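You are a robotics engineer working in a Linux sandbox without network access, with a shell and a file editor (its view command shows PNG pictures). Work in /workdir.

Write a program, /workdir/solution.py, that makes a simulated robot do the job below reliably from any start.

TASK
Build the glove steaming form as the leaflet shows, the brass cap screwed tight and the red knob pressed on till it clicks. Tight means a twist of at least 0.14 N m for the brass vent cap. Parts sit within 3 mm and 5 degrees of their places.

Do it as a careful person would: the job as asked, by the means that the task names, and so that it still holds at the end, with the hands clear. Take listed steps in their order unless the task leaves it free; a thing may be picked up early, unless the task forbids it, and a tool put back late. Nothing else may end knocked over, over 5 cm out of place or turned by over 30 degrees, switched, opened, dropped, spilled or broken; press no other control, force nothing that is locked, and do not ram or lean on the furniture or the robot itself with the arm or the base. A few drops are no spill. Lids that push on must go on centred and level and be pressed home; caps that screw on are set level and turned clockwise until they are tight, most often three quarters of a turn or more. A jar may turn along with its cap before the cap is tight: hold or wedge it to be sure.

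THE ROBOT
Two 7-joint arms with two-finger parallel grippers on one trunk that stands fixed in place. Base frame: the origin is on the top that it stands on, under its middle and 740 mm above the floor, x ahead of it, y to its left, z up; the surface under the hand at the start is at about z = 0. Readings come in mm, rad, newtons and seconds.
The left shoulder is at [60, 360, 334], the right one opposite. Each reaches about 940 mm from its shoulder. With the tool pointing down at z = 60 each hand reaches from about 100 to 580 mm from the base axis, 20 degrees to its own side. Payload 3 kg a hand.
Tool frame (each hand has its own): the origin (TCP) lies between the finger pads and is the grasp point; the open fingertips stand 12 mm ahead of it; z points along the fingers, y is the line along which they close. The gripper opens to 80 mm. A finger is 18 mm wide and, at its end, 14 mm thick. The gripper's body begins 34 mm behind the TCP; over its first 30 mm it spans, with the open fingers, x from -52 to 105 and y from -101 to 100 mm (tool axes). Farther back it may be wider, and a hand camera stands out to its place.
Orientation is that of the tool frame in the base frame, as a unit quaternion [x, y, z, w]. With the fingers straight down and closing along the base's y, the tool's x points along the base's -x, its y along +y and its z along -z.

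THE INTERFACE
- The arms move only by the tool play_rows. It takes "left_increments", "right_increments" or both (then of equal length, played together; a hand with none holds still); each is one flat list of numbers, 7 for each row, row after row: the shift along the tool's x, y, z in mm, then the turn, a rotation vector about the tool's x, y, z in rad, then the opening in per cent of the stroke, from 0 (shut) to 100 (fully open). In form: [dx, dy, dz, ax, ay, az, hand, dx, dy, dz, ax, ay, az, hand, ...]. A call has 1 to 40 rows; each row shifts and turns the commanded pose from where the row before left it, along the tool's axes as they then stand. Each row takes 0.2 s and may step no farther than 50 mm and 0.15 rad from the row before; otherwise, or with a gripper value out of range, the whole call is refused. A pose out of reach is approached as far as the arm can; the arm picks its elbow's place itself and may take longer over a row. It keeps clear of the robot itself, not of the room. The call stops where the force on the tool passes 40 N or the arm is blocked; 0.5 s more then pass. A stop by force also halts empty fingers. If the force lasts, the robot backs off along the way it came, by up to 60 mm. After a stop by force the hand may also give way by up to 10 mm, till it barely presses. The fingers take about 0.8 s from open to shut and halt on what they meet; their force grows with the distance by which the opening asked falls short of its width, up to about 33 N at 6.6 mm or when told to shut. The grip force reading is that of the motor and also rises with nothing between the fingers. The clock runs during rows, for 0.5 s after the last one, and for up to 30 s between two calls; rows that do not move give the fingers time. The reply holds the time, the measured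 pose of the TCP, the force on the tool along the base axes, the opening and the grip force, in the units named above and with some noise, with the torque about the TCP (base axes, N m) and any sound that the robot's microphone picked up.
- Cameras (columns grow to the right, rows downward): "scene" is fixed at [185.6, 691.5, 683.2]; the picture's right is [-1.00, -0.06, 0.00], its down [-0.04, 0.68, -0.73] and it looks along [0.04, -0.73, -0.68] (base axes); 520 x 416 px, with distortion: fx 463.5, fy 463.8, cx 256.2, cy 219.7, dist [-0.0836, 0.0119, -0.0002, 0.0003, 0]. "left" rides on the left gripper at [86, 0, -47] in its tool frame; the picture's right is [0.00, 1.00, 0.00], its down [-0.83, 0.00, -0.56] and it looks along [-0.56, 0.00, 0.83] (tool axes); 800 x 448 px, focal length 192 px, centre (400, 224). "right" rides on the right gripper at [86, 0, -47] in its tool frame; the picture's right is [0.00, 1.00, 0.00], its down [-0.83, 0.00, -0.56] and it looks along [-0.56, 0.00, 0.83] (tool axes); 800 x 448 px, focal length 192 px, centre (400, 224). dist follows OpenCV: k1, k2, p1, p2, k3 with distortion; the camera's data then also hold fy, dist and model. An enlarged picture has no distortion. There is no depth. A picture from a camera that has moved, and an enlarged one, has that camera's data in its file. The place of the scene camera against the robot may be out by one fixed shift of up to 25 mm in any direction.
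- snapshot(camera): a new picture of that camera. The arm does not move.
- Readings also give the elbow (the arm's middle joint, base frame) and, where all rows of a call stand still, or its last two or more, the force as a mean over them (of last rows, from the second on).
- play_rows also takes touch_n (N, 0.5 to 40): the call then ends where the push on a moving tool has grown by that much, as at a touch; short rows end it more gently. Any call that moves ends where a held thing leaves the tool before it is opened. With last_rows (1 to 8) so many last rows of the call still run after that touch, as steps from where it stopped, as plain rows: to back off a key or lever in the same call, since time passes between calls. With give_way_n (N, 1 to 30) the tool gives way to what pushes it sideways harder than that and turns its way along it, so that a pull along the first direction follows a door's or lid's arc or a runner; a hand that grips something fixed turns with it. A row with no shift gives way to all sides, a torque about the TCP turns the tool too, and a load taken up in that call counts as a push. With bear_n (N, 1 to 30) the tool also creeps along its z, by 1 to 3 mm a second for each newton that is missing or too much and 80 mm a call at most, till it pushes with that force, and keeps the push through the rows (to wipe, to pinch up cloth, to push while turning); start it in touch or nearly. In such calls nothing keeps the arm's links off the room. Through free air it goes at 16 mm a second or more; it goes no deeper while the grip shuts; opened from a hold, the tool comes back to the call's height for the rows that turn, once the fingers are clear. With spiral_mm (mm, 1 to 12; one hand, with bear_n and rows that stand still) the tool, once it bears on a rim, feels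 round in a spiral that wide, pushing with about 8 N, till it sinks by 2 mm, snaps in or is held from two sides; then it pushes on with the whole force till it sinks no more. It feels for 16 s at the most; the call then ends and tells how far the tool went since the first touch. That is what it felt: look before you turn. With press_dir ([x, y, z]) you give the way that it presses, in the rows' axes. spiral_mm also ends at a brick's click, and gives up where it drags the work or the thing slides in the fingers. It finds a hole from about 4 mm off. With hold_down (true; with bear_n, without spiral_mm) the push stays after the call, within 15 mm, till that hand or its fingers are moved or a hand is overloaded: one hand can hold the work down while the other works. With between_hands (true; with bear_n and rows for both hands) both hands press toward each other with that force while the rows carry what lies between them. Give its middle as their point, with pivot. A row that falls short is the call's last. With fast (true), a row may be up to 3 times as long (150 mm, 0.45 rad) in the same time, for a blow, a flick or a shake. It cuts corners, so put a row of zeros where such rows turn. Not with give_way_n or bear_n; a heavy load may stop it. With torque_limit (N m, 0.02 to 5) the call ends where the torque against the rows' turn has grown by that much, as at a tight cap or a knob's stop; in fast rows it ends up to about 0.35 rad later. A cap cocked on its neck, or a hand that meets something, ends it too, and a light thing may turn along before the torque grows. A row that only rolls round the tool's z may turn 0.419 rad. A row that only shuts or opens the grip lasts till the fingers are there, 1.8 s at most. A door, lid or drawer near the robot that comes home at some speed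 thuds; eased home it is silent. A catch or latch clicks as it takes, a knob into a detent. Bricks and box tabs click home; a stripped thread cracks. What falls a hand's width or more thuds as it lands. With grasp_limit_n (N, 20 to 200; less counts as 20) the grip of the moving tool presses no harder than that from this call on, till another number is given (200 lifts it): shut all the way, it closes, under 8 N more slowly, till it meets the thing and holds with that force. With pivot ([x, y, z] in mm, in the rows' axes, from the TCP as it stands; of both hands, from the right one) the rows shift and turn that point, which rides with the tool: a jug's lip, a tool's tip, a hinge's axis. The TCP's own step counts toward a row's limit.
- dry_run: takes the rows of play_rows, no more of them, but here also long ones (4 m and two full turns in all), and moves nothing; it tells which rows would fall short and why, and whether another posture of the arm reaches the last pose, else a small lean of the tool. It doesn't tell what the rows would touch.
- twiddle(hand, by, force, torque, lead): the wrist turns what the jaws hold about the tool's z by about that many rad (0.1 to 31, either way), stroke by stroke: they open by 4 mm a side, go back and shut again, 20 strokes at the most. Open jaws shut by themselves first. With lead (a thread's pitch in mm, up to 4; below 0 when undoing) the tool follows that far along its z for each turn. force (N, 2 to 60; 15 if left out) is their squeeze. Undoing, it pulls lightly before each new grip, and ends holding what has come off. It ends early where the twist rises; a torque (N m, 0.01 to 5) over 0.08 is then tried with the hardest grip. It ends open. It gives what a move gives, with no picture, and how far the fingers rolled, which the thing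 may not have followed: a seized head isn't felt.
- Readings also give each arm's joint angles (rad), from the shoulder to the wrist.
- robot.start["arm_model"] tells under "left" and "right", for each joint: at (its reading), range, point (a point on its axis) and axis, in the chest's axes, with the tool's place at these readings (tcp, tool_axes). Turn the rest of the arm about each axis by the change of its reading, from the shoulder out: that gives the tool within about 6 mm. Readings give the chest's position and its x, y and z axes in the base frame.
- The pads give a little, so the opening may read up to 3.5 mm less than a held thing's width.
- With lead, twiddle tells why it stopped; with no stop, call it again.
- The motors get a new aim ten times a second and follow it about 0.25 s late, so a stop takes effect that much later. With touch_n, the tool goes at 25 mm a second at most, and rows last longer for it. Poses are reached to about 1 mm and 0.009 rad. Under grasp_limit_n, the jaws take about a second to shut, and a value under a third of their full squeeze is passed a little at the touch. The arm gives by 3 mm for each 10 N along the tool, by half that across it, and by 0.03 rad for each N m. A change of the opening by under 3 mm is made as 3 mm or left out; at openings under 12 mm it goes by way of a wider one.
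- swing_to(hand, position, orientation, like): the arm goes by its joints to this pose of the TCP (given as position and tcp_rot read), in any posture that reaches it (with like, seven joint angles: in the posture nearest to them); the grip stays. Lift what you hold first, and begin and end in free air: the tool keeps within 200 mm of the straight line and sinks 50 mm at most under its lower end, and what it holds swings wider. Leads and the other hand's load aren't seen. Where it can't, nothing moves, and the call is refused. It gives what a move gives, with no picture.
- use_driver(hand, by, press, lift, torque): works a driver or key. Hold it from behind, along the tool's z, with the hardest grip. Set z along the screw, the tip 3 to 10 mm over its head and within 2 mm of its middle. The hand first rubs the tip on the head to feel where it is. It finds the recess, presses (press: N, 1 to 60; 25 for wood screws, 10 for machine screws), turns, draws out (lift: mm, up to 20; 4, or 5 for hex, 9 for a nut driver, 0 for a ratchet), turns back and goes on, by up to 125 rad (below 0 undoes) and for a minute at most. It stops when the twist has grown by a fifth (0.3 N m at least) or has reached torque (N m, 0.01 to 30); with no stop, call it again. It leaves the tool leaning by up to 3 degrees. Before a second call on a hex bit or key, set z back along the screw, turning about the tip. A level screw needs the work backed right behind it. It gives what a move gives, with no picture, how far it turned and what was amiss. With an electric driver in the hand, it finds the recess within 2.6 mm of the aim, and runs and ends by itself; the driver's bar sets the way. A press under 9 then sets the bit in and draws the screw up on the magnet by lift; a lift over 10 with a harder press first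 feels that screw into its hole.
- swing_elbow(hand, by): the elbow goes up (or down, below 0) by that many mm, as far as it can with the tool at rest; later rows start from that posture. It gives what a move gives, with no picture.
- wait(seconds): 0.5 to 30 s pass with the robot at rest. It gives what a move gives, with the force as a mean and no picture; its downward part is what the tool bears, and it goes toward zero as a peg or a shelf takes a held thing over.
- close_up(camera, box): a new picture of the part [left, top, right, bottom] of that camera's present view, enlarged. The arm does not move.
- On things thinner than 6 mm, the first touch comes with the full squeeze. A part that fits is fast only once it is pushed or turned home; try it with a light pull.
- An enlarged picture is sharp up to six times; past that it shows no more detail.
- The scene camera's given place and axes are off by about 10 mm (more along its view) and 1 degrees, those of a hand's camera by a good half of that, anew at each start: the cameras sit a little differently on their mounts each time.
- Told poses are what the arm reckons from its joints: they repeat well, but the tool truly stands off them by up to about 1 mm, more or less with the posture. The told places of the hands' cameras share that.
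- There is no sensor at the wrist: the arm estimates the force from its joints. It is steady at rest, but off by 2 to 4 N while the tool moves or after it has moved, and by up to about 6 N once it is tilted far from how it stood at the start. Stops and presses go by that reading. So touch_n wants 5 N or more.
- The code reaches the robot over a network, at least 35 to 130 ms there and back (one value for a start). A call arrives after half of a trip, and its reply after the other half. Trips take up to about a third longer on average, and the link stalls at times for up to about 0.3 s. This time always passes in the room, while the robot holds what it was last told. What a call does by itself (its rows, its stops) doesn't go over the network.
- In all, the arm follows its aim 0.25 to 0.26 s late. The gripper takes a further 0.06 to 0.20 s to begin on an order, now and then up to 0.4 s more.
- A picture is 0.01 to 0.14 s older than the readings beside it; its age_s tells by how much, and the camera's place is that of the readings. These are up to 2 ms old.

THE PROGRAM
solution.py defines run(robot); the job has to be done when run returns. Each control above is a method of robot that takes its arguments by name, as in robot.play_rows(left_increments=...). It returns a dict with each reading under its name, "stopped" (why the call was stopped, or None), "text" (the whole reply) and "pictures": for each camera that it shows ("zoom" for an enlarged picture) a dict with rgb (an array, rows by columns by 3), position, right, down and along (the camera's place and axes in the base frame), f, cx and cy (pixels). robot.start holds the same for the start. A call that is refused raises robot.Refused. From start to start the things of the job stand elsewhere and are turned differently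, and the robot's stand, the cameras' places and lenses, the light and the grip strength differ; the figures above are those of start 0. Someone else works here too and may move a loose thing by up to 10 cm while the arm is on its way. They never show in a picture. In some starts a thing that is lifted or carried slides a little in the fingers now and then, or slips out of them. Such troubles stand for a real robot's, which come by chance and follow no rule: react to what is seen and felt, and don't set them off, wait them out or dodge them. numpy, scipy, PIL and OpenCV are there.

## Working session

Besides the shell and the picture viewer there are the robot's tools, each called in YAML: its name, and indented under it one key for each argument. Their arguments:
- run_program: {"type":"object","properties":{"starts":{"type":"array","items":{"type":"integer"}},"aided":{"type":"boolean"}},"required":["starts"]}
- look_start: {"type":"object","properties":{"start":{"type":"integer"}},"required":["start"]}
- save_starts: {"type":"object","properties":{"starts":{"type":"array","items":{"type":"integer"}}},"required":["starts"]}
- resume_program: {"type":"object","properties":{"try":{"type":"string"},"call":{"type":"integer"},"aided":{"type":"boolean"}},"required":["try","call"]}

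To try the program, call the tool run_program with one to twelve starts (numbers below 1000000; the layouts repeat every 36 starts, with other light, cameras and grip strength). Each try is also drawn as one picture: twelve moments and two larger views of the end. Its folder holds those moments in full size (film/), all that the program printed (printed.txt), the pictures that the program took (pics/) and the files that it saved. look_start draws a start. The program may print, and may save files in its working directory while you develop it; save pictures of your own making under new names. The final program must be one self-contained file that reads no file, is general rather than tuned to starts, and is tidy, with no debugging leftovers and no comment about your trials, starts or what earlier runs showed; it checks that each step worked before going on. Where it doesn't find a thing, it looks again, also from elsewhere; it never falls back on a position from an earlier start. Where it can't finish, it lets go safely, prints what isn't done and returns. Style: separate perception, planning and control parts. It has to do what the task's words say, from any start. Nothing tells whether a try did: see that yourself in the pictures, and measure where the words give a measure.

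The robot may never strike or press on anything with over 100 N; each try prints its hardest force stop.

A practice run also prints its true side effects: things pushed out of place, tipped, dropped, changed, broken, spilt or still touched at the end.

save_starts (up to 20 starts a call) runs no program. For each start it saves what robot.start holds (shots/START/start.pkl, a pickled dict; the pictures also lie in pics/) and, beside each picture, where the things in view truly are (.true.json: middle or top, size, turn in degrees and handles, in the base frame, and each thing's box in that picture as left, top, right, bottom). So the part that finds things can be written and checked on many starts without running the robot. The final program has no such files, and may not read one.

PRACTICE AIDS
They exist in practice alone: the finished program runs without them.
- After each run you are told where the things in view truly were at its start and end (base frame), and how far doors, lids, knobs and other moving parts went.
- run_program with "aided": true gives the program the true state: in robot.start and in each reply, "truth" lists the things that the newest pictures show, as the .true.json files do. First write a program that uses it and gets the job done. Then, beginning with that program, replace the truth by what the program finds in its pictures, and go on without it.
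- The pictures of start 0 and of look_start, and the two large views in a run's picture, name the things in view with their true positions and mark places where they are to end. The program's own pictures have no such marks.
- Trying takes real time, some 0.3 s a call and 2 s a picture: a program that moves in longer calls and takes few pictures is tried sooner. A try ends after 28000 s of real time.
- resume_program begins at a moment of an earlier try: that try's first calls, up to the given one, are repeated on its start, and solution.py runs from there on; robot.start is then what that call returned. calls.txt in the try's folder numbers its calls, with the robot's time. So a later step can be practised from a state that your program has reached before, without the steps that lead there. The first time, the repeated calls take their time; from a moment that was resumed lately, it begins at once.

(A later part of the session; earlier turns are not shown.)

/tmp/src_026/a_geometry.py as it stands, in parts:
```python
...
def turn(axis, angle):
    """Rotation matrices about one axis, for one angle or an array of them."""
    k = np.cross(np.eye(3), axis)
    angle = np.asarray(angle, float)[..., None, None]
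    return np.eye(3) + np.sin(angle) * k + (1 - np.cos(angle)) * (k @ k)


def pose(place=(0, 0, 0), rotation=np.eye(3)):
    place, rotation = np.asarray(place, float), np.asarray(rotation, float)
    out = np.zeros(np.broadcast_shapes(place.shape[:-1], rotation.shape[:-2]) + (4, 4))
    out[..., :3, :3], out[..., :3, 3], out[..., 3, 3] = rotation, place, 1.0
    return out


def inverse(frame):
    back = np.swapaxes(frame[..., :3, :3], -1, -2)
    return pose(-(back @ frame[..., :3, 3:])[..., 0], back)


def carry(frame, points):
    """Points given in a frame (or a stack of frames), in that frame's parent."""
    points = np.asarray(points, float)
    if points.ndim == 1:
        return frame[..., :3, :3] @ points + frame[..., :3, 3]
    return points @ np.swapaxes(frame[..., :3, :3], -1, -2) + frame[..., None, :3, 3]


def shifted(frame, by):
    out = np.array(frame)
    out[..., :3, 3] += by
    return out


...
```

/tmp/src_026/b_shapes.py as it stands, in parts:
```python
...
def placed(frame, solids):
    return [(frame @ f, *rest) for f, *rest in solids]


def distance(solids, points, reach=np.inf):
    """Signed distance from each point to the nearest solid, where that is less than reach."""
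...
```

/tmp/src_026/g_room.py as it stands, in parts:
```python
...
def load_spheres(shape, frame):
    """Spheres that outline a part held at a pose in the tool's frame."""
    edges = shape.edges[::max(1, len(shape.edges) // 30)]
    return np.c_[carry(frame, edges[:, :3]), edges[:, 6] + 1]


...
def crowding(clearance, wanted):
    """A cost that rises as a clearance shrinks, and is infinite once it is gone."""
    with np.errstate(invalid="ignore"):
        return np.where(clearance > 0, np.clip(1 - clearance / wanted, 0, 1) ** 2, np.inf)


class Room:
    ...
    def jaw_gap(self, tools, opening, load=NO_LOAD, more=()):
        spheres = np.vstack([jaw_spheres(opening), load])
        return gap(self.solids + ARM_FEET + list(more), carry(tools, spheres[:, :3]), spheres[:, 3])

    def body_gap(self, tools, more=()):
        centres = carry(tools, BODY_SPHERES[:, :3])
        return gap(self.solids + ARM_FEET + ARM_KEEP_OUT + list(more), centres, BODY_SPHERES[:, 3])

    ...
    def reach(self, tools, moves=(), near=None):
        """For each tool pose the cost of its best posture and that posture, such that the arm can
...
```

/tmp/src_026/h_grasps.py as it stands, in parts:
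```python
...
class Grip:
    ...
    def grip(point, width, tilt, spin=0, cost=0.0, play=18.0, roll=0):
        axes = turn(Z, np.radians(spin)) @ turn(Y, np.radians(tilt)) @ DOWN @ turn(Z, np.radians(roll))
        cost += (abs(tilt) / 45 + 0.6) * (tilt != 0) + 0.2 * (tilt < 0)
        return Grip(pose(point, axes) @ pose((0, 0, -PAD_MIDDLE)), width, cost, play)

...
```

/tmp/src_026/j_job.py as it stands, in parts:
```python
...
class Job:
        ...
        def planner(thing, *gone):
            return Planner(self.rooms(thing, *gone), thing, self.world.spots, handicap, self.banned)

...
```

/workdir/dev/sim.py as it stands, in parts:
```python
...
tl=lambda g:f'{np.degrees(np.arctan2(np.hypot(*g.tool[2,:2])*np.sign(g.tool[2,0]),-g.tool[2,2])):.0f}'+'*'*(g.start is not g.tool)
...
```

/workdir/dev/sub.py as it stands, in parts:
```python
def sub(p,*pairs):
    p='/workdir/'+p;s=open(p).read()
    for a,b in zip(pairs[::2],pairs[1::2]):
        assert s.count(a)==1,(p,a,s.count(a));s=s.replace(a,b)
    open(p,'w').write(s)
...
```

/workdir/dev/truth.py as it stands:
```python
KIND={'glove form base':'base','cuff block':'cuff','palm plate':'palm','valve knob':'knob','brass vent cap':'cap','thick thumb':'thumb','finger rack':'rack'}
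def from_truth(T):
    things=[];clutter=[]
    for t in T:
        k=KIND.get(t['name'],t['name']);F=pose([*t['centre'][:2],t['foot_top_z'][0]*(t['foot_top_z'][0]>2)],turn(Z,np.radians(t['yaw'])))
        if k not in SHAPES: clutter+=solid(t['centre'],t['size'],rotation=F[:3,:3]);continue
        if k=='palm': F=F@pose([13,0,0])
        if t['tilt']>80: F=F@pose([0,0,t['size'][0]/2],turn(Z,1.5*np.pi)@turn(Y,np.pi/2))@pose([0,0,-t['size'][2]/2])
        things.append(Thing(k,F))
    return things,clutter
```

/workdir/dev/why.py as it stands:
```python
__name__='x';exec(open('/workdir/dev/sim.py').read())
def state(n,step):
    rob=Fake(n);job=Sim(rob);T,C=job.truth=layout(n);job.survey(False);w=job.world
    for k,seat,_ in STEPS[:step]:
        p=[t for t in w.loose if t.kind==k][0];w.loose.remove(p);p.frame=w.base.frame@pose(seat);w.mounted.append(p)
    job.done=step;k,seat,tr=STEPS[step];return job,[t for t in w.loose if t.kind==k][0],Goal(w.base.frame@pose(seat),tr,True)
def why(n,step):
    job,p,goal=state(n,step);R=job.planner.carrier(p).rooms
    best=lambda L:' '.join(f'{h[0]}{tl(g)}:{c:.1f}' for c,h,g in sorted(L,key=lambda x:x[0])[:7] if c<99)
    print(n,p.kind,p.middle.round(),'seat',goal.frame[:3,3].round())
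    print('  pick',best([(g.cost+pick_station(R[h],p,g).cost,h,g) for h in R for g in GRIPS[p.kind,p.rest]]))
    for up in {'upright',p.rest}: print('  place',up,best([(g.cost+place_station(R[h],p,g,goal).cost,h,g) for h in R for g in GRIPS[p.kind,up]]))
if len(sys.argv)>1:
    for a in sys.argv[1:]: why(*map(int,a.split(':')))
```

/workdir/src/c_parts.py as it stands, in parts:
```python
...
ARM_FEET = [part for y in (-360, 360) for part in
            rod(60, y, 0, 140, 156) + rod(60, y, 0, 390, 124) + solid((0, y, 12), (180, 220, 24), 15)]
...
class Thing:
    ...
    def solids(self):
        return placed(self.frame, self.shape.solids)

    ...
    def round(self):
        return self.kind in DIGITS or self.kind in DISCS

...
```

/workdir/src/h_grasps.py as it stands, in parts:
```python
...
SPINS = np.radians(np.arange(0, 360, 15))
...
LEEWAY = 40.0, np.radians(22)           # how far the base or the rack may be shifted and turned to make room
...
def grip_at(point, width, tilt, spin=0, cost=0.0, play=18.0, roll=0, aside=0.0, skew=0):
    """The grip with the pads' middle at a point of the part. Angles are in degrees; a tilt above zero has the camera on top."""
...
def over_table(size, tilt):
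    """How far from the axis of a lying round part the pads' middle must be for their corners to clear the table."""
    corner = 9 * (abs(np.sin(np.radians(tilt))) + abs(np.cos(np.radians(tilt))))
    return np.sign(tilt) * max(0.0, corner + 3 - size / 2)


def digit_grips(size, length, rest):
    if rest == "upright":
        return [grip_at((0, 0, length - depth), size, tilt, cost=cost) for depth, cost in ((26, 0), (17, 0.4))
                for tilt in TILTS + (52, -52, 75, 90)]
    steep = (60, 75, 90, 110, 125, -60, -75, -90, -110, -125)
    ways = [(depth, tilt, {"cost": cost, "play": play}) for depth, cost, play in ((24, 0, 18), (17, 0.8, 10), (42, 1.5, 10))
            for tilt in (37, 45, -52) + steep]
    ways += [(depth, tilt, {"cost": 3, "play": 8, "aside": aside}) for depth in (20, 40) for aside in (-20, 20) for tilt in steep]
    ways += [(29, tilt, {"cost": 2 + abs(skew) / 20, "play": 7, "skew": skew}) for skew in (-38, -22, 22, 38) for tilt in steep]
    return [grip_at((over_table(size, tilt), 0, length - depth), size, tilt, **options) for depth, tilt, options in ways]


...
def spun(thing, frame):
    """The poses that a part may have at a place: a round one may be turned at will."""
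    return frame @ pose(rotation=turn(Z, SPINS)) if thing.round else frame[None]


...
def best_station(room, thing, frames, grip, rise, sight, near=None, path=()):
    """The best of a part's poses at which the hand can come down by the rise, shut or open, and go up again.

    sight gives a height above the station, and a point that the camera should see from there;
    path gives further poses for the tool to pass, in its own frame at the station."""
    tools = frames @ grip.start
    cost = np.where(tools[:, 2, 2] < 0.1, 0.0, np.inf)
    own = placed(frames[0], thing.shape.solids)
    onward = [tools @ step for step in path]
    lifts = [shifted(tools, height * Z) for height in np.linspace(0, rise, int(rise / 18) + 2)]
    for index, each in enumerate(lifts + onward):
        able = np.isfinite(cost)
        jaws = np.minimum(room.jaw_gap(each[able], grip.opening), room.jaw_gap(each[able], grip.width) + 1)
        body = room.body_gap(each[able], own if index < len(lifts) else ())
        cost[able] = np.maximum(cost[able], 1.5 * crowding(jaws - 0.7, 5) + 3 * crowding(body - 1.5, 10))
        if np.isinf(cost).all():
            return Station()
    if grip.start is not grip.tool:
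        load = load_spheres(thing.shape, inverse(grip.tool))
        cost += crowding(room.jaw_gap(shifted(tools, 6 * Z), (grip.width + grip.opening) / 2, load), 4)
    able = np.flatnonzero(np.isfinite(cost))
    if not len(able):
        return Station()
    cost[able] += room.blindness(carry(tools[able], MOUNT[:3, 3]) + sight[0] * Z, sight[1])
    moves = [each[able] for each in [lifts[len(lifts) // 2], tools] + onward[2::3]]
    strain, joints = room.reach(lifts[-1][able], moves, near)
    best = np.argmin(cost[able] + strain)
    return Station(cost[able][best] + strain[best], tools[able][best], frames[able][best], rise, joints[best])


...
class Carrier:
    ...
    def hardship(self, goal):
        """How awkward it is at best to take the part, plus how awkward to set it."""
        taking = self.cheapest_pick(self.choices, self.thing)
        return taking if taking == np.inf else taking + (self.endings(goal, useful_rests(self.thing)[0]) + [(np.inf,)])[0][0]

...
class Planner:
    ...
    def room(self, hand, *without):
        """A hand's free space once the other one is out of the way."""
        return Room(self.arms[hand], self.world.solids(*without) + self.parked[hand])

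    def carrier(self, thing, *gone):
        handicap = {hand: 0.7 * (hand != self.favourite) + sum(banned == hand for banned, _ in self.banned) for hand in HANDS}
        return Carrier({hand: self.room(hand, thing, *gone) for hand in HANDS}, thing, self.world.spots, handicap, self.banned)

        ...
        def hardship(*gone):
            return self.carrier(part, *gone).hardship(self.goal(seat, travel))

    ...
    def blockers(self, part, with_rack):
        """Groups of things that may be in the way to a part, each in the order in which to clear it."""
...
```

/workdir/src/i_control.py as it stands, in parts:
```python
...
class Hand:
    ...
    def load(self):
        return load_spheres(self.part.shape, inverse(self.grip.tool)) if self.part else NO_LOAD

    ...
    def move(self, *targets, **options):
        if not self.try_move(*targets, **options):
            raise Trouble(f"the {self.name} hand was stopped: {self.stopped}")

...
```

```bash
cd /workdir && export OMP_NUM_THREADS=1 OPENBLAS_NUM_THREADS=1 && cat > dev/why2.py <<'EOF'
import sys
A=sys.argv[1:];sys.argv=sys.argv[:1]
exec(open('/workdir/dev/why.py').read())
def diag(room,thing,grip):
    frames=spun(thing,thing.frame);tools=frames@grip.start;own=placed(frames[0],thing.shape.solids)
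    lifts=[shifted(tools,h*Z) for h in np.linspace(0,HOVER,5)]
    jo=np.min([room.jaw_gap(e,grip.opening) for e in lifts],0)-.7
    jc=np.min([room.jaw_gap(e,grip.width) for e in lifts],0)+.3
    b=np.min([room.body_gap(e,own) for e in lifts],0)-1.5
    ld=room.jaw_gap(shifted(tools,6*Z),(grip.width+grip.opening)/2,load_spheres(thing.shape,inverse(grip.tool)))
    dn=np.where(tools[:,2,2]<.1,9,-9)
    st,_=room.reach(lifts[-1],[lifts[2],tools]);
    M=np.stack([jo,jc,b,ld,dn,np.where(np.isfinite(st),9,-9)],1);i=M.min(1).argmax();return M[i].min(),M[i].round(1),st[i]
for a in A:
    n,step=map(int,a.split(':'));job,p,goal=state(n,step);R=job.planner.carrier(p).rooms
    why(n,step)
    L=[(diag(R[h],p,g),h,g) for h in R for g in GRIPS[p.kind,p.rest] if g.start is not g.tool]
    for d,h,g in sorted(L,key=lambda x:-x[0][0])[:6]: print('   ',h,tl(g),round(g.cost,1),round(g.opening),d)
EOF
python dev/why2.py 0:0 35:4 14:4; cat src/c_parts.py | sed -n 95,180p
```

```text
0 cap [ 150. -432.    8.] seat [ 255. -168.   30.]
  pick 
  place upright l0:0.1 l0:0.9 l15:1.0 l-15:1.2 l30:1.4 l-30:1.8 l15:1.8
    right 45* 4.9 80 (np.float64(-5.0), array([ 4.1,  5.1, -0.6, -5. ,  9. ,  9. ]), np.float64(3.712152813761939))
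    right 50* 5.0 80 (np.float64(-5.0), array([ 4.1,  5.1, -3.4, -5. ,  9. ,  9. ]), np.float64(2.708855252068288))
    right 50* 5.0 80 (np.float64(-5.0), array([-1.9,  5.1, -1.6, -5. ,  9. ,  9. ]), np.float64(2.7436587226208053))
    right 50* 5.9 80 (np.float64(-5.0), array([ 6.6,  7.6, -3.4, -5. ,  9. ,  9. ]), np.float64(2.732650888362887))
    right 50* 5.9 80 (np.float64(-5.0), array([ 0. ,  7.6, -1.6, -5. ,  9. ,  9. ]), np.float64(2.7664392733526944))
    right 55* 6.0 80 (np.float64(-5.0), array([ 3. ,  7.7,  1.7, -5. ,  9. ,  9. ]), np.float64(2.2602981309021386))
35 thumb [ 390. -215.   11.] seat [268. 103.  93.]
  pick 
  place lying r37:1.7 r45:2.0 r60:2.5 r37:2.5 r45:2.7 r60:3.3 r75:3.7
  place upright r0:0.2 r0:0.6 r15:1.1 r15:1.5 r-15:1.5 r30:1.8 r-30:1.8
    left -60* 5.1 70 (np.float64(-1.2396151155630732), array([-1.2,  5. ,  1.5,  5. ,  9. ,  9. ]), np.float64(1.6157846879174855))
    right -60* 5.1 70 (np.float64(-1.2396151155630732), array([-1.2,  5. ,  1.5,  5. ,  9. ,  9. ]), np.float64(0.2153946847703452))
    left -75* 5.6 38 (np.float64(-3.8028697853537894), array([-3.8, -0.9,  6.9, -3. ,  9. ,  9. ]), np.float64(0.07530388840390292))
    right -75* 5.6 38 (np.float64(-3.8028697853537894), array([-3.8, -0.9,  6.9, -3. ,  9. ,  9. ]), np.float64(0.07019873680592784))
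    left -75* 6.4 49 (np.float64(-4.0645671012537266), array([-4.1, -0.3,  9.5, -4. ,  9. ,  9. ]), np.float64(0.08648471748700504))
    right -75* 6.4 49 (np.float64(-4.0645671012537266), array([-4.1, -0.3,  9.5, -4. ,  9. ,  9. ]), np.float64(0.02188542652418345))
14 thumb [ 210. -378.   11.] seat [410. -96.  93.]
  pick 
  place lying r37:1.5 l37:1.5 r45:1.6 l45:1.7 r-52:2.0 r60:2.0 l-52:2.1
  place upright l0:0.1 r0:0.2 l0:0.5 r0:0.6 l15:1.1 l-15:1.2 r-15:1.3
    right -110* 7.1 49 (np.float64(-2.972789071805906), array([ 3.6,  4.6, -3. ,  5. ,  9. ,  9. ]), np.float64(6.360292773260737))
    left 125* 7.3 49 (np.float64(-9.0), array([ 4.2,  5.2, -7.6,  5. ,  9. , -9. ]), np.float64(inf))
    left 110* 6.1 38 (np.float64(-9.0), array([-3.5, -0.6, -2.7,  2.8,  9. , -9. ]), np.float64(inf))
    left 125* 6.5 38 (np.float64(-9.0), array([ 4.2,  5.2, -8. ,  5. ,  9. , -9. ]), np.float64(inf))
    left -110* 6.3 38 (np.float64(-9.0), array([-3.5, -0.6, -6. ,  2.6,  9. , -9. ]), np.float64(inf))
    left -110* 7.1 49 (np.float64(-9.0), array([ 3.6,  4.6, -3. ,  5. ,  9. , -9. ]), np.float64(inf))
    """What of the gripper can hide things from its camera."""
    solids = solid((0, 0, -57), (42, 204, 46))
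    for side in (-1, 1):
        for y, z, size in ((7.2, 3, (17.5, 14.4, 18)), (14, -10, (19, 12, 9)), (19, -18, (21, 13, 9)), (19, -28, (21, 15, 12))):
            solids += solid((0, side * (opening / 2 + y), z), size)
    return solids


# What of the robot stands on the table: the camera pole and the feet of the two arms.
POLE = (rod(0, 0, 0, 45, 110) + solid((-5, 0, 60), (90, 60, 50), 15) + solid((-16, 0, 92), (188, 54, 16), 6)
        + solid((-98, 0, 477), (64, 64, 800), 32, rotation=turn(Y, -0.22)))
ARM_FEET = [part for y in (-360, 360) for part in
            rod(60, y, 0, 140, 156) + rod(60, y, 0, 390, 124) + solid((0, y, 12), (180, 220, 24), 15)]

SHAPES = {
    "base": base_shape(), "rack": rack_shape(), "cuff": cuff_shape(), "palm": palm_shape(),
    "cap": disc_shape(28, 0, 16, 20), "knob": disc_shape(32, 6, 18, 14), "thumb": digit_shape(22, 70),
    "short finger": digit_shape(17, 63), "medium finger": digit_shape(17, 80), "long finger": digit_shape(17, 94),
    "leaflet": leaflet_shape(),
}
DIGITS = {"thumb": (22.0, 70.0), "short finger": (17.0, 63.0), "medium finger": (17.0, 80.0), "long finger": (17.0, 94.0)}
DISCS = {"cap": 28.0, "knob": 32.0}
PALM_FOOT = PLATE_TOP + CUFF_HEIGHT
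FINGER_FOOT = PALM_FOOT + PALM_HEIGHT - PEG

# The leaflet's steps: the kind of part, its place on the base, and how far above that it first meets the work.
STEPS = [
    ("cap", (*STUD, 30.0), STUD_TOP - 30.0),
    ("knob", (*STEM, 32.0), STEM_TOP - 32.0),
    ("cuff", (0.0, POST_ROW, PLATE_TOP), POST_TOP - PLATE_TOP),
    ("palm", (0.0, POST_ROW, PALM_FOOT), POST_TOP - PALM_FOOT),
    ("thumb", (THUMB_SOCKET, POST_ROW, PALM_FOOT + STEP_HEIGHT - PEG), PEG),
    ("short finger", (SOCKETS[3], POST_ROW, FINGER_FOOT), PEG),
    ("medium finger", (SOCKETS[2], POST_ROW, FINGER_FOOT), PEG),
    ("medium finger", (SOCKETS[0], POST_ROW, FINGER_FOOT), PEG),
    ("long finger", (SOCKETS[1], POST_ROW, FINGER_FOOT), PEG),
]


def rests_for(kind):
    """The ways that a part can rest on a level face, each as its pose over the spot on which it rests."""
    height = SHAPES[kind].height
    rests = {"upright": pose(), "upside down": pose(height * Z, turn(X, np.pi))}
    if kind in DIGITS:
        return {"upright": pose(), "lying": pose((-height / 2, 0, DIGITS[kind][0] / 2), turn(Y, np.pi / 2))}
    if kind in DISCS:
        return {**rests, "lying": pose((-height / 2, 0, DISCS[kind] / 2), turn(Y, np.pi / 2))}
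    if kind == "cuff":
        return {**rests, "lying": pose((0, 22.5, 20.4), turn(X, 1.693)), "lying back": pose((0, -22.5, 20.4), turn(X, -1.693))}
    return {**rests, "lying": pose((-41, 0, 40.2), turn(Y, np.pi / 2)),
            "flat": pose((0, 41, 12), turn(X, np.pi / 2)), "flat back": pose((0, -41, 12), turn(X, -np.pi / 2))}


RESTS = {kind: rests_for(kind) for kind, _, _ in STEPS}


class Thing:
    """A thing on the table, or a part on the base."""

    def __init__(self, kind, frame):
        self.kind, self.frame, self.shape = kind, frame, SHAPES[kind]

    @property
    def solids(self):
        return placed(self.frame, self.shape.solids)

    @property
    def middle(self):
        points = self.shape.edges[:, :3]
        return carry(self.frame, (points.min(0) + points.max(0)) / 2)

    @property
    def round(self):
        return self.kind in DIGITS or self.kind in DISCS

    @property
    def rest(self):
        """The name of the way that it rests."""
        rests, up = RESTS.get(self.kind, {"upright": pose()}), self.frame[2, :3]
        if self.round:
            return min(rests, key=lambda name: abs(rests[name][2, 2] - up[2]))
        return max(rests, key=lambda name: rests[name][2, :3] @ up)

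    @property
    def upright(self):
        return self.frame[2, 2] > 0.95
```

```bash
cd /workdir && export OMP_NUM_THREADS=1 OPENBLAS_NUM_THREADS=1 && cat dev/top.py && python dev/top.py 35 14 15 30 && cat src/b_shapes.py | sed -n 1,119p
```

```text
__name__='x';exec(open('/workdir/dev/sim.py').read())
def top(T,C,title,k=.55,extra=()):
    im=np.full((int(720*k),int(1100*k),3),255,np.uint8);P=lambda p:np.stack([(480-p[...,1])*k,(680-p[...,0])*k],-1).astype(np.int32)
    col={'base':(255,0,0),'cuff':(0,128,0),'palm':(128,0,128),'knob':(0,0,255),'cap':(0,160,220),'thumb':(160,160,0),'short finger':(0,0,0)}
    for y in(355,-355): cv2.circle(im,P(np.array([61,y])).tolist(),int(99*k),(170,170,170));cv2.circle(im,P(np.array([61,y])).tolist(),int(78*k),(120,120,120))
    for c,S in [((150,150,150),C+POLE[:3])]+[(col.get(t.kind,(110,110,110)),t.solids) for t in T]:
        for f,h,_,_ in S: cv2.polylines(im,[cv2.convexHull(P(carry(f,grid(*zip(-h,h)))))],True,c)
    for p in extra: cv2.circle(im,P(np.array(p)).tolist(),2,(0,0,255),-1)
    cv2.putText(im,title,(3,16),0,.6,(0,0,0));cv2.rectangle(im,(0,0),im.shape[1::-1],(0,0,0),2);return im
if len(sys.argv)>1: mont([top(*layout(int(n)),n,.45) for n in sys.argv[1:]],'dev/m.png',3)

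# =============================================================================
# Shapes: solids (for clearance and hiding) and edges (for seeing)
# =============================================================================


def solid(centre, size, corner=0.0, edge=0.0, rotation=np.eye(3)):
    """A box whose upright corners and whose top and bottom edges may be rounded."""
    return [(pose(centre, rotation), np.array(size) / 2, corner, edge)]


def rod(x, y, low, high, diameter, edge=0.0):
    return solid((x, y, (low + high) / 2), (diameter, diameter, high - low), diameter / 2, edge)


def placed(frame, solids):
    return [(frame @ f, *rest) for f, *rest in solids]


def distance(solids, points, reach=np.inf):
    """Signed distance from each point to the nearest solid, where that is less than reach."""
    flat = points.reshape(-1, 3)
    out = np.full(len(flat), reach, float)
    if not len(flat):
        return out.reshape(points.shape[:-1])
    columns = np.ascontiguousarray(flat.T)
    low, high = columns.min(1), columns.max(1)
    for frame, half, corner, edge in solids:
        centre, extent = frame[:3, 3], np.abs(frame[:3, :3]) @ half + reach
        if np.any(centre - extent > high) or np.any(centre + extent < low):
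            continue
        near = np.flatnonzero(np.abs(columns[2] - centre[2]) < extent[2])
        for axis in (1, 0):
            near = near[np.abs(columns[axis, near] - centre[axis]) < extent[axis]]
        local = np.abs((flat[near] - centre) @ frame[:3, :3]) - half
        level = _outside(local[:, 0] + corner, local[:, 1] + corner) - corner
        out[near] = np.minimum(out[near], _outside(level + edge, local[:, 2] + edge) - edge)
    return out.reshape(points.shape[:-1])


def _outside(a, b):
    return np.hypot(np.maximum(a, 0), np.maximum(b, 0)) + np.minimum(np.maximum(a, b), 0)


# An edge is a set of rows: point, tangent and the radius by which the edge is rounded.

def line(start, end, count, radius=0.0):
    start, end = np.array(start, float), np.array(end, float)
    shares = (np.arange(count)[:, None] + 0.5) / count
    return np.c_[start + (end - start) * shares, np.tile(np.r_[unit(end - start), radius], (count, 1))]


def loop(corners, count, radius=0.0):
    return np.vstack([line(a, b, count, radius) for a, b in zip(corners, np.roll(corners, -1, 0))])


def rectangle(x0, x1, y0, y1, z, count, radius=0.0):
    return loop([(x0, y0, z), (x1, y0, z), (x1, y1, z), (x0, y1, z)], count, radius)


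def oval(x, y, z, length, width, count, radius=0.0, power=2.0):
    angles = (np.arange(count) + 0.5) * 2 * np.pi / count

    def at(a):
        span = (np.abs(np.cos(a)) ** power + np.abs(np.sin(a)) ** power) ** (-1 / power)
        return np.c_[x + span * np.cos(a) * length / 2, y + span * np.sin(a) * width / 2, np.full(count, z)]

    return np.c_[at(angles), unit(at(angles + 0.01) - at(angles - 0.01)), np.full(count, radius)]


def ring(x, y, z, diameter, count, radius=0.0):
    return oval(x, y, z, diameter - 2 * radius, diameter - 2 * radius, count, radius)


def ball(centre, diameter, count):
    k = np.arange(count) + 0.5
    height, angle = k / count, k * 2.39996
    level = np.sqrt(1 - height ** 2)
    return np.c_[np.tile(centre, (count, 1)), level * np.cos(angle), level * np.sin(angle), height,
                 np.full(count, diameter / 2)]


class Shape:
    """The solids and edges of a thing, in its own frame."""

    def __init__(self, solids, edges):
        self.solids, self.edges = solids, np.vstack(edges)

    @property
    def height(self):
        return max(frame[2, 3] + half[2] for frame, half, _, _ in self.solids)

    def at(self, frame):
        edges = np.c_[carry(frame, self.edges[:, :3]), self.edges[:, 3:6] @ frame[:3, :3].T, self.edges[:, 6]]
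        return Shape(placed(frame, self.solids), [edges])

    def __add__(self, other):
        return Shape(self.solids + other.solids, [self.edges, other.edges])

    def rims(self, eye):
        """Each edge as the eye sees it: two sides of a rounded one."""
        rounded = np.flatnonzero(self.edges[:, 6] > 0)
        edges = self.edges[np.r_[:len(self.edges), rounded]]
        sides = np.r_[np.ones(len(self.edges)), -np.ones(len(rounded))][:, None]
        centres, tangents, radii = edges[:, :3], edges[:, 3:6], edges[:, 6:]
        sight = eye - centres
        across = sight - tangents * np.sum(sight * tangents, 1, keepdims=True)
        lean = radii / np.maximum(np.linalg.norm(across, axis=1, keepdims=True), 1.1 * radii + 1e-6)
        normals = sides * unit(np.cross(tangents, sight)) * np.sqrt(1 - lean ** 2) + unit(across) * lean
        return centres + radii * normals, tangents

    def in_sight(self, points, eye, others=()):
        """Which points are hidden neither by the shape itself nor by the other solids."""
        steps = np.r_[0.0, 0.8, 1.6, 3, 5, 8:50:4, 52:130:7, 132:260:10]
        rays = points[:, None] + unit(eye - points)[:, None] * steps[:, None]
        inside = steps < np.linalg.norm(eye - points, axis=1, keepdims=True) - 25
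        seen = np.all((distance(self.solids, rays, 1.0) > -0.25) | ~inside, 1)
        return seen & np.all((distance(others, rays, 2.0) > 1.0) | ~inside, 1)
```

View /workdir/dev/m.png

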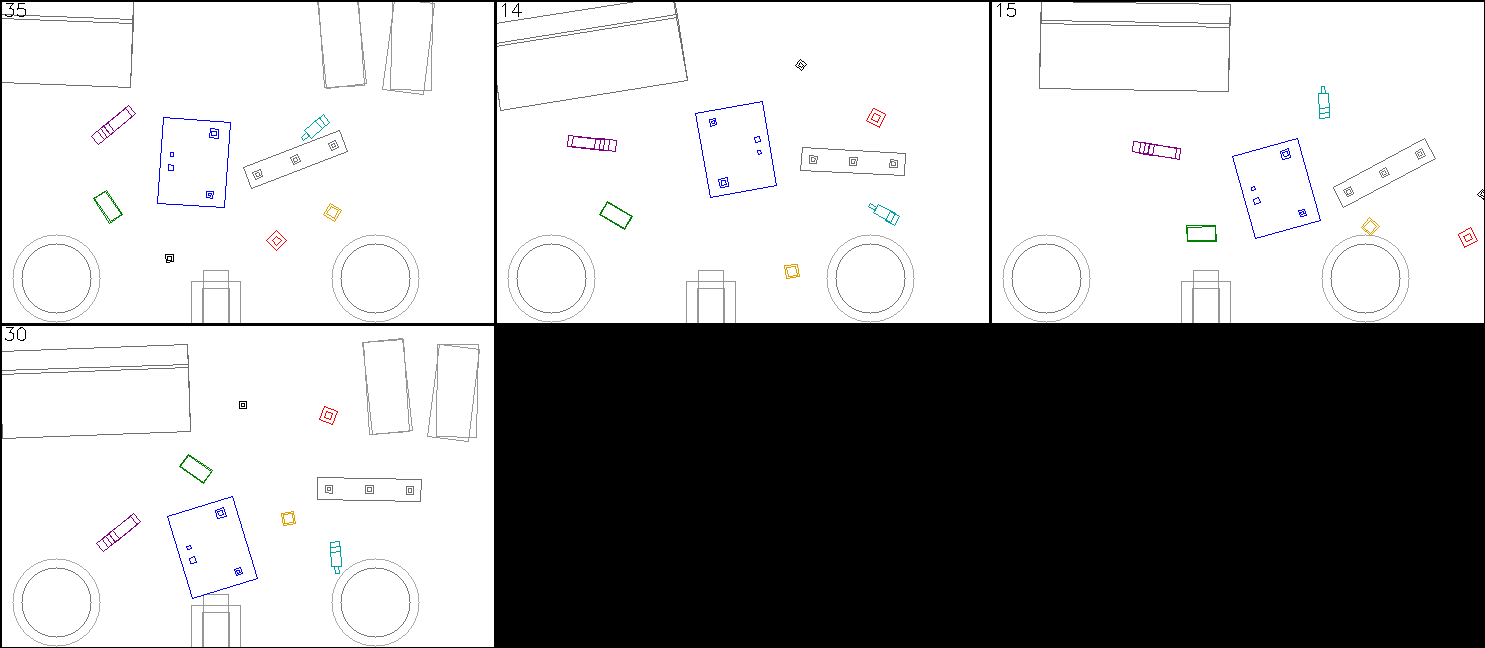

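```bash
cd /workdir && export OMP_NUM_THREADS=1 OPENBLAS_NUM_THREADS=1 && cat dev/sub.py && python - <<'EOF'
exec(open('dev/sub.py').read())
sub('src/h_grasps.py','''        cost += crowding(room.jaw_gap(shifted(tools, 6 * Z), (grip.width + grip.opening) / 2, load), 4)
''','''        cost += crowding(gap(room.solids[1:] + ARM_FEET, carry(tools, load[:, :3]), load[:, 3]) + 1, 5)
''','''    ways += [(29, tilt, {"cost": 2 + abs(skew) / 20, "play": 7, "skew": skew}) for skew in (-38, -22, 22, 38) for tilt in steep]
    return [grip_at((over_table(size, tilt), 0, length - depth), size, tilt, **options) for depth, tilt, options in ways]
''','''    ways += [(depth, tilt, {"cost": 2 + skew / 15, "play": 7, "skew": side * skew})
             for depth, skew in ((18, 22), (29, 22), (29, 35), (30, 45)) for side in (-1, 1) for tilt in steep]
    grips = [grip_at((over_table(size, tilt), 0, length - depth), size, tilt, **options) for depth, tilt, options in ways]
    return grips + [grip_at((over_table(size, tilt), 0, length / 2), length, tilt, cost=5, roll=90) for tilt in (90, -90) if length < 72]
''')
EOF
grep -n "lengthwise\|length / 2" /tmp/src_026/h_grasps.py; sed -n 25,50p /tmp/src_026/h_grasps.py; (python dev/sim.py 0 35 &  python dev/sim.py 14 15; wait)
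```

```text
def sub(p,*pairs):
    p='/workdir/'+p;s=open(p).read()
    for a,b in zip(pairs[::2],pairs[1::2]):
        assert s.count(a)==1,(p,a,s.count(a));s=s.replace(a,b)
    open(p,'w').write(s)
def cut(p,a,b,new):
    p='/workdir/'+p;s=open(p).read();i=s.index(a);j=s.index(b,i) if b else len(s);open(p,'w').write(s[:i]+new+s[j:])
44:            grips += [grip((above_table(90), 0, length / 2), length, 90, cost=4, roll=roll) for roll in (90, -90)]
        cost += (abs(tilt) / 45 + 0.6) * (tilt != 0) + 0.2 * (tilt < 0)
        return Grip(pose(point, axes) @ pose((0, 0, -PAD_MIDDLE)), width, cost, play)

    tilts = (0, 15, -15, 30, -30, 45, -45, 60, -60)
    if kind in DIGITS and upright:
        size, length = DIGITS[kind]
        grips = [grip((0, 0, length - depth), size, tilt, cost=cost) for depth, cost in ((26, 0), (17, 0.4))
                 for tilt in tilts + (52, -52, 75, 90)]
    elif kind in DIGITS:
        size, length = DIGITS[kind]

        def above_table(tilt):
            corner = 9 * (abs(np.sin(np.radians(tilt))) + abs(np.cos(np.radians(tilt))))
            return np.sign(tilt) * (corner + 3 - size / 2)

        grips = [grip((above_table(tilt), 0, length - depth), size, tilt, cost=cost, play=play)
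                 for depth, cost, play in ((24, 0, 18), (17, 0.8, 10), (42, 1.5, 10))
                 for tilt in (37, 45, 60, 75, 90, 110, 130, -52, -60, -75, -90, -110, -125)]
        if length < 72:
            grips += [grip((above_table(90), 0, length / 2), length, 90, cost=4, roll=roll) for roll in (90, -90)]
    elif kind in ("cap", "knob"):
        size, low = (28, 11.5) if kind == "cap" else (32, 12.5)
        grips = [grip((0, 0, low + rise), size, tilt, cost=rise / 3) for rise in (0, 2.5, 5, 8)
                 for tilt in tilts + (37, -37, 53) if rise < 3 or abs(tilt) > 20]
        grips += [grip((4.5 * np.sign(tilt), 0, low + rise), size, tilt, cost=2 + rise / 3, play=12) for rise in (3.5, 6)
                  for tilt in (30, 37, 45, 50, 55, -30, -35)]
14 ok 30s thu>r-110*:17 
0 ok 37s capr50*:9 knor30:7 
35 FAIL thumb: no plan for thumb lying [ 390. -215.   11.] 18s  
15 FAIL cap: no plan for cap upright [ 176. -365.    8.] 36s  
```

```bash
cd /workdir && export OMP_NUM_THREADS=1 OPENBLAS_NUM_THREADS=1 && python - <<'EOF'
exec(open('dev/sub.py').read())
sub('dev/why2.py',"ld=room.jaw_gap(shifted(tools,6*Z),(grip.width+grip.opening)/2,load_spheres(thing.shape,inverse(grip.tool)))","L=load_spheres(thing.shape,inverse(grip.tool));ld=gap(room.solids[1:]+ARM_FEET,carry(tools,L[:,:3]),L[:,3])+1","round(g.opening),d)","round(g.opening),g.tool[:3,3].round(),d[1],round(d[2],1))")
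EOF
python dev/why2.py 35:4; python - <<'EOF'
import sys;sys.argv=['x']
exec(open('/workdir/dev/why.py').read())
job,p,goal=state(35,4)
rack=[t for t in job.world.loose if t.kind=='rack'][0]
print((inverse(rack.frame)@p.frame).round(2)); print(rack.shape.solids)
EOF
sed -n 1,93p src/c_parts.py
```

```text
35 thumb [ 390. -215.   11.] seat [268. 103.  93.]
  pick 
  place lying r37:1.7 r45:2.0 r60:2.5 r37:2.5 r45:2.7 r60:3.3 r75:3.7
  place upright r0:0.2 r0:0.6 r15:1.1 r15:1.5 r-15:1.5 r30:1.8 r-30:1.8
    left -60* 5.1 70 [-7.  0. 52.] [-1.2  5.   1.5 26.3  9.   9. ] 1.6
    right -60* 5.1 70 [-7.  0. 52.] [-1.2  5.   1.5 26.3  9.   9. ] 0.2
    left 110* 6.5 38 [ 6.  0. 51.] [-3.6 -0.6  3.4 19.   9.   9. ] 0.4
    left -110* 6.7 38 [-6.  0. 51.] [-3.6 -0.6  3.4 19.   9.   9. ] 0.1
    right 110* 6.5 38 [ 6.  0. 51.] [-3.6 -0.6  3.4 19.   9.   9. ] 0.2
    right -110* 6.7 38 [-6.  0. 51.] [-3.6 -0.6  3.4 19.   9.   9. ] 0.6
[[ 0.   -0.34  0.94 31.05]
 [ 0.    0.94  0.34 37.39]
 [-1.    0.    0.   11.  ]
 [ 0.    0.    0.    1.  ]]
[(array([[ 1.,  0.,  0.,  0.],
       [ 0.,  1.,  0.,  0.],
       [ 0.,  0.,  1., 11.],
       [ 0.,  0.,  0.,  1.]]), array([115.,  25.,  11.]), 0.0, 0.0)]


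# =============================================================================
# The parts, as the leaflet shows them. Each frame lies in the middle of the
# part's underside; the base has its label toward -y and the thick post toward -x.
# =============================================================================

PLATE_TOP, POST_TOP, PEG = 24.0, 97.0, 16.0
POSTS = ((-14.0, 12.0), (15.0, 8.0))        # x and diameter
POST_ROW = 50.0
STEM, STUD = (-68.0, -40.0), (68.0, -40.0)
STEM_TOP, STUD_TOP = 42.0, 39.0
CUFF_HEIGHT, PALM_HEIGHT, STEP_HEIGHT, RACK_HEIGHT = 45.0, 82.0, 40.0, 22.0
SOCKETS, THUMB_SOCKET = (-30.0, -10.0, 10.0, 30.0), -54.0
RACK_HOLES = (-90.0, -45.0, 0.0, 45.0, 90.0)


def hexagon(x, y, z, width, count):
    angles = np.pi / 2 + np.arange(6) * np.pi / 3
    return loop(np.c_[x + width / 3 ** 0.5 * np.cos(angles), y + width / 3 ** 0.5 * np.sin(angles), np.full(6, z)], count)


def base_shape():
    solids = solid((0, 0, 12), (190, 150, 24), 4, 4)
    edges = [rectangle(-91, 91, -71, 71, 20, 14, 4), rectangle(-91, 91, -71, 71, 4, 6, 4),
             rectangle(-35.2, 35.2, -63.1, -53.1, 24.1, 6), line((-35, -41.1, 24.1), (35, -41.1, 24.1), 6)]
    for x, size in POSTS:
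        solids += rod(x, POST_ROW, PLATE_TOP, POST_TOP, size - 0.3, 2.5)
        edges += [line((x, POST_ROW, 27), (x, POST_ROW, 93), 12, size / 2 - 0.15),
                  ring(x, POST_ROW, POST_TOP - 0.3, size - 3, 10), ring(x, POST_ROW, PLATE_TOP, size - 0.3, 8)]
    for (x, y), nut, shoulder, size, end, top in ((STEM, 14, 31.6, 5.8, 5, STEM_TOP), (STUD, 19.3, 29.6, 9.8, 7.7, STUD_TOP)):
        solids += rod(x, y, PLATE_TOP, shoulder, nut) + rod(x, y, PLATE_TOP, top - 0.3, size, 1.5)
        edges += [hexagon(x, y, shoulder, nut, 3), hexagon(x, y, PLATE_TOP, nut, 2), ring(x, y, top - 0.3, end, 8),
                  line((x, y, shoulder + 1), (x, y, top - 2), 3, size / 2)]
    return Shape(solids, edges)


def cuff_shape():
    solids = solid((0, 0, 22.5), (62, 30, 45), 13) + solid((0, 0, 10), (65, 35, 20), 16)
    edges = [oval(0, 0, CUFF_HEIGHT, 62.1, 30.1, 48, power=3), oval(0, 0, 0, 68, 38, 20, power=3)]
    return Shape(solids, edges + [ring(x, 0, CUFF_HEIGHT, size + 0.4, 16) for x, size in POSTS])


def palm_shape():
    solids = (solid((0, 0, 58), (80.4, 24, 48), 1.2, 1.2) + solid((0, 0, 20), (62, 24, 40), 1.2, 1.2)
              + solid((-48, 0, 35), (35.6, 24, 10), 1.2, 1.2) + solid((-35, 0, 25), (30, 24, 14), 1.2, 1.2))
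    edges = [rectangle(-39, 39, -10.8, 10.8, PALM_HEIGHT - 1.2, 10, 1.2), ring(THUMB_SOCKET, 0, STEP_HEIGHT, 8.5, 12),
             rectangle(-64.6, -39, -10.8, 10.8, STEP_HEIGHT - 1.2, 5, 1.2)]
    edges += [ring(x, 0, PALM_HEIGHT, 8.5, 12) for x in SOCKETS]
    for y in (-10.8, 10.8):
        edges += [line((x, y, 44), (x, y, 78), 4, 1.2) for x in (-39, 39)]
        edges += [line((39, y, 34), (29.5, y, 0), 4, 1.2), line((-64.6, y, 30.4), (-30.7, y, 1.2), 4, 1.2)]
    return Shape(solids, edges)


def digit_shape(size, length):
    solids = rod(0, 0, PEG, length - size / 2, size) + rod(0, 0, length - size, length, size, size / 2) + rod(0, 0, 0, PEG, 8, 1.5)
    return Shape(solids, [line((0, 0, PEG + 1), (0, 0, length - size / 2), 12, size / 2), ball((0, 0, length - size / 2), size, 26),
                          ring(0, 0, PEG, size, 14), line((0, 0, 2), (0, 0, PEG), 4, 3.9), ring(0, 0, 0.3, 6, 6)])


def disc_shape(size, low, high, hub):
    return Shape(rod(0, 0, low, high, size, 1.2) + rod(0, 0, 0, high - 2, hub, 1.2),
                 [ring(0, 0, high - 1.2, size, 32, 1.2), ring(0, 0, low + 0.5, size, 24, 0.5),
                  line((0, 0, low + 2), (0, 0, high - 2), 3, size / 2)])


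def rack_shape():
    return Shape(solid((0, 0, 11), (230, 50, RACK_HEIGHT)),
                 [rectangle(-115, 115, -25, 25, z, 14) for z in (0, RACK_HEIGHT)]
                 + [ring(x, 0, RACK_HEIGHT, 9.2, 10) for x in RACK_HOLES[1::2]])


def leaflet_shape():
    """A folded card that stands like a tent, its printed side toward -y."""
    ridge, solids = np.array([0, 50.0, 265.0]), solid((0, 0, 1), (420, 193, 2))
    for foot in (-96.5 * Y, 96.5 * Y):
        side = ridge - foot
        solids += solid(foot * 0.98 + side / 2, (420, 4, np.linalg.norm(side)), rotation=turn(X, -np.arctan2(side[1], side[2])))
    return Shape(solids, [loop([(-210, -96.5, 2), (210, -96.5, 2), ridge + 210 * X, ridge - 210 * X], 24)])


def jaw_edges(opening):
    """The clear edges of the gripper's own two fingers, in the tool's frame."""
    edges = np.vstack([
        line((7.47, 1, 10.77), (7.47, 13.5, 10.77), 14), line((8.83, 9.44, -5), (8.83, 9.44, 6), 10),
        line((8.72, 14.38, -5), (8.72, 14.38, 6), 10), line((-8.77, 0.5, -5.51), (-8.77, 7.5, -5.51), 10),
        line((-8, 8.02, -5.96), (8, 8.02, -5.96), 12), line((-8.3, -0.03, -5.5), (-3.8, -0.03, -5.5), 5),
        line((9.01, 16.39, -7.25), (10.19, 23.79, -20.08), 14), line((-9.06, 8.77, -7.32), (-10.05, 15.54, -19.1), 12)])
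    edges[:, 1] += opening / 2
    return Shape([], [edges, edges * (1, -1, 1, 1, -1, 1, 1)])
```

```bash
cd /workdir && export OMP_NUM_THREADS=1 OPENBLAS_NUM_THREADS=1 && python - <<'EOF'
exec(open('dev/sub.py').read())
sub('src/h_grasps.py','''for depth, cost, play in ((24, 0, 18), (17, 0.8, 10), (42, 1.5, 10))''','''for depth, cost, play in ((24, 0, 18), (17, 0.8, 10), (42, 1.5, 10))''','''"play": 8, "aside": aside}) for depth in (20, 40)''','''"play": 7, "aside": aside}) for depth in (24, 40, 15)''')
EOF
python dev/why2.py 35:4 | head -4; python - <<'EOF'
import sys;sys.argv=['x']
exec(open('/workdir/dev/why.py').read())
job,p,goal=state(15,0);P=job.planner
for b in P.blockers(p,True):
    t=time.time();print([x.kind for x in b],P.carrier(p,*b).hardship(goal),round(time.time()-t,1))
rack=b[-1]
print((inverse(rack.frame)@p.frame).round(2),rack.frame.round(2))
for f in b[:-1]: job.world.loose.remove(f)
home=rack.frame
for way in SPINS[::3]:
  for spin in (0,-1,1):
    F=shifted(home, LEEWAY[0] * turn(Z, way) @ X) @ pose(rotation=turn(Z, LEEWAY[1] * spin));job.world.move(rack,F)
    h=P.carrier(p).hardship(goal)
    if h<99: print(np.degrees(way),spin,h,distance(job.world.solids(rack)+POLE+ARM_FEET,carry(F,rack.shape.edges[:,:3]),FAR).min())
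EOF
```

```text
35 thumb [ 390. -215.   11.] seat [268. 103.  93.]
  pick 
  place upright r0:0.2 r0:0.6 r15:1.1 r15:1.5 r-15:1.5 r30:1.8 r-30:1.8
  place lying r37:1.7 r45:2.0 r60:2.5 r37:2.5 r45:2.7 r60:3.3 r75:3.7
['long finger'] inf 0.4
['medium finger'] inf 0.5
['medium finger'] inf 0.5
['long finger', 'medium finger'] 11.940124871468248 3.1
['long finger', 'medium finger'] inf 0.4
['long finger', 'medium finger', 'medium finger'] 11.84476396447703 2.9
['long finger', 'medium finger', 'medium finger', 'knob'] 11.84476396447703 2.8
['long finger', 'medium finger', 'medium finger', 'rack'] 8.039136554799136 3.1
[[ -0.95   0.33   0.   -83.71]
 [ -0.33  -0.95   0.   -91.4 ]
 [  0.     0.     1.     0.  ]
 [  0.     0.     0.     1.  ]] [[   0.47    0.88    0.    296.  ]
 [  -0.88    0.47    0.   -396.  ]
 [   0.      0.      1.      0.  ]
 [   0.      0.      0.      1.  ]]
0.0 0 8.299844693191483 40.0
0.0 -1 8.299844693191483 40.0
0.0 1 11.34740720198502 40.0
45.0 0 8.299844693191483 27.74603512401787
45.0 -1 8.299844693191483 27.775462078074714
45.0 1 9.980031241584784 36.725022800745585
90.0 0 9.904213554952014 8.782325064427113
90.0 -1 9.749656008690387 8.811448204301879
90.0 1 10.643253256352287 17.71011949652462
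270.0 -1 10.688986684957237 40.0
315.0 0 10.119686594771371 40.0
315.0 -1 8.299844693191483 40.0
```

```bash
cd /workdir && export OMP_NUM_THREADS=1 OPENBLAS_NUM_THREADS=1 && python dev/why2.py 35:4 | tail -6 | head -3; python - <<'EOF'
import sys;sys.argv=['x']
exec(open('/workdir/dev/why.py').read())
for n,step in((15,0),(35,4)):
  job,p,goal=state(n,step);P=job.planner
  b=P.blockers(p,True)[-1];rack=b[-1];home=rack.frame;rel=[inverse(home)@f.frame for f in b[:-1]]
  for way in SPINS[::3]:
    for spin in (0,-1,1):
      F=shifted(home, 42 * turn(Z, way) @ X) @ pose(rotation=turn(Z, LEEWAY[1] * spin));job.world.move(rack,F)
      for f,r in zip(b,rel): f.frame=F@r
      g=distance(job.world.solids(*b)+POLE+ARM_FEET,carry(F,rack.shape.edges[:,:3]),FAR).min()
      h=P.carrier(p).hardship(goal) if g>6 else 100
      if h<99: print(n,round(np.degrees(way)),spin,round(h,1),round(g))
EOF
```

```text
    right -60* 5.1 69 [-7.  0. 56.] [ 0.9  5.  -1.8 26.3  9.   9. ] 0.2
    left -60* 5.1 69 [-7.  0. 48.] [-2.1  5.  -1.8 26.3  9.   9. ] 0.8
    right -60* 5.1 69 [-7.  0. 48.] [-2.1  5.  -1.8 26.3  9.   9. ] 0.2
15 45 -1 11.6 27
35 135 0 4.3 9
35 135 -1 4.3 7
35 180 0 4.3 39
35 180 -1 4.3 37
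35 180 1 7.8 19
35 225 0 7.2 40
35 225 -1 4.3 40
35 225 1 7.5 29
35 270 0 8.8 24
35 270 -1 6.9 21
35 270 1 10.0 16
```

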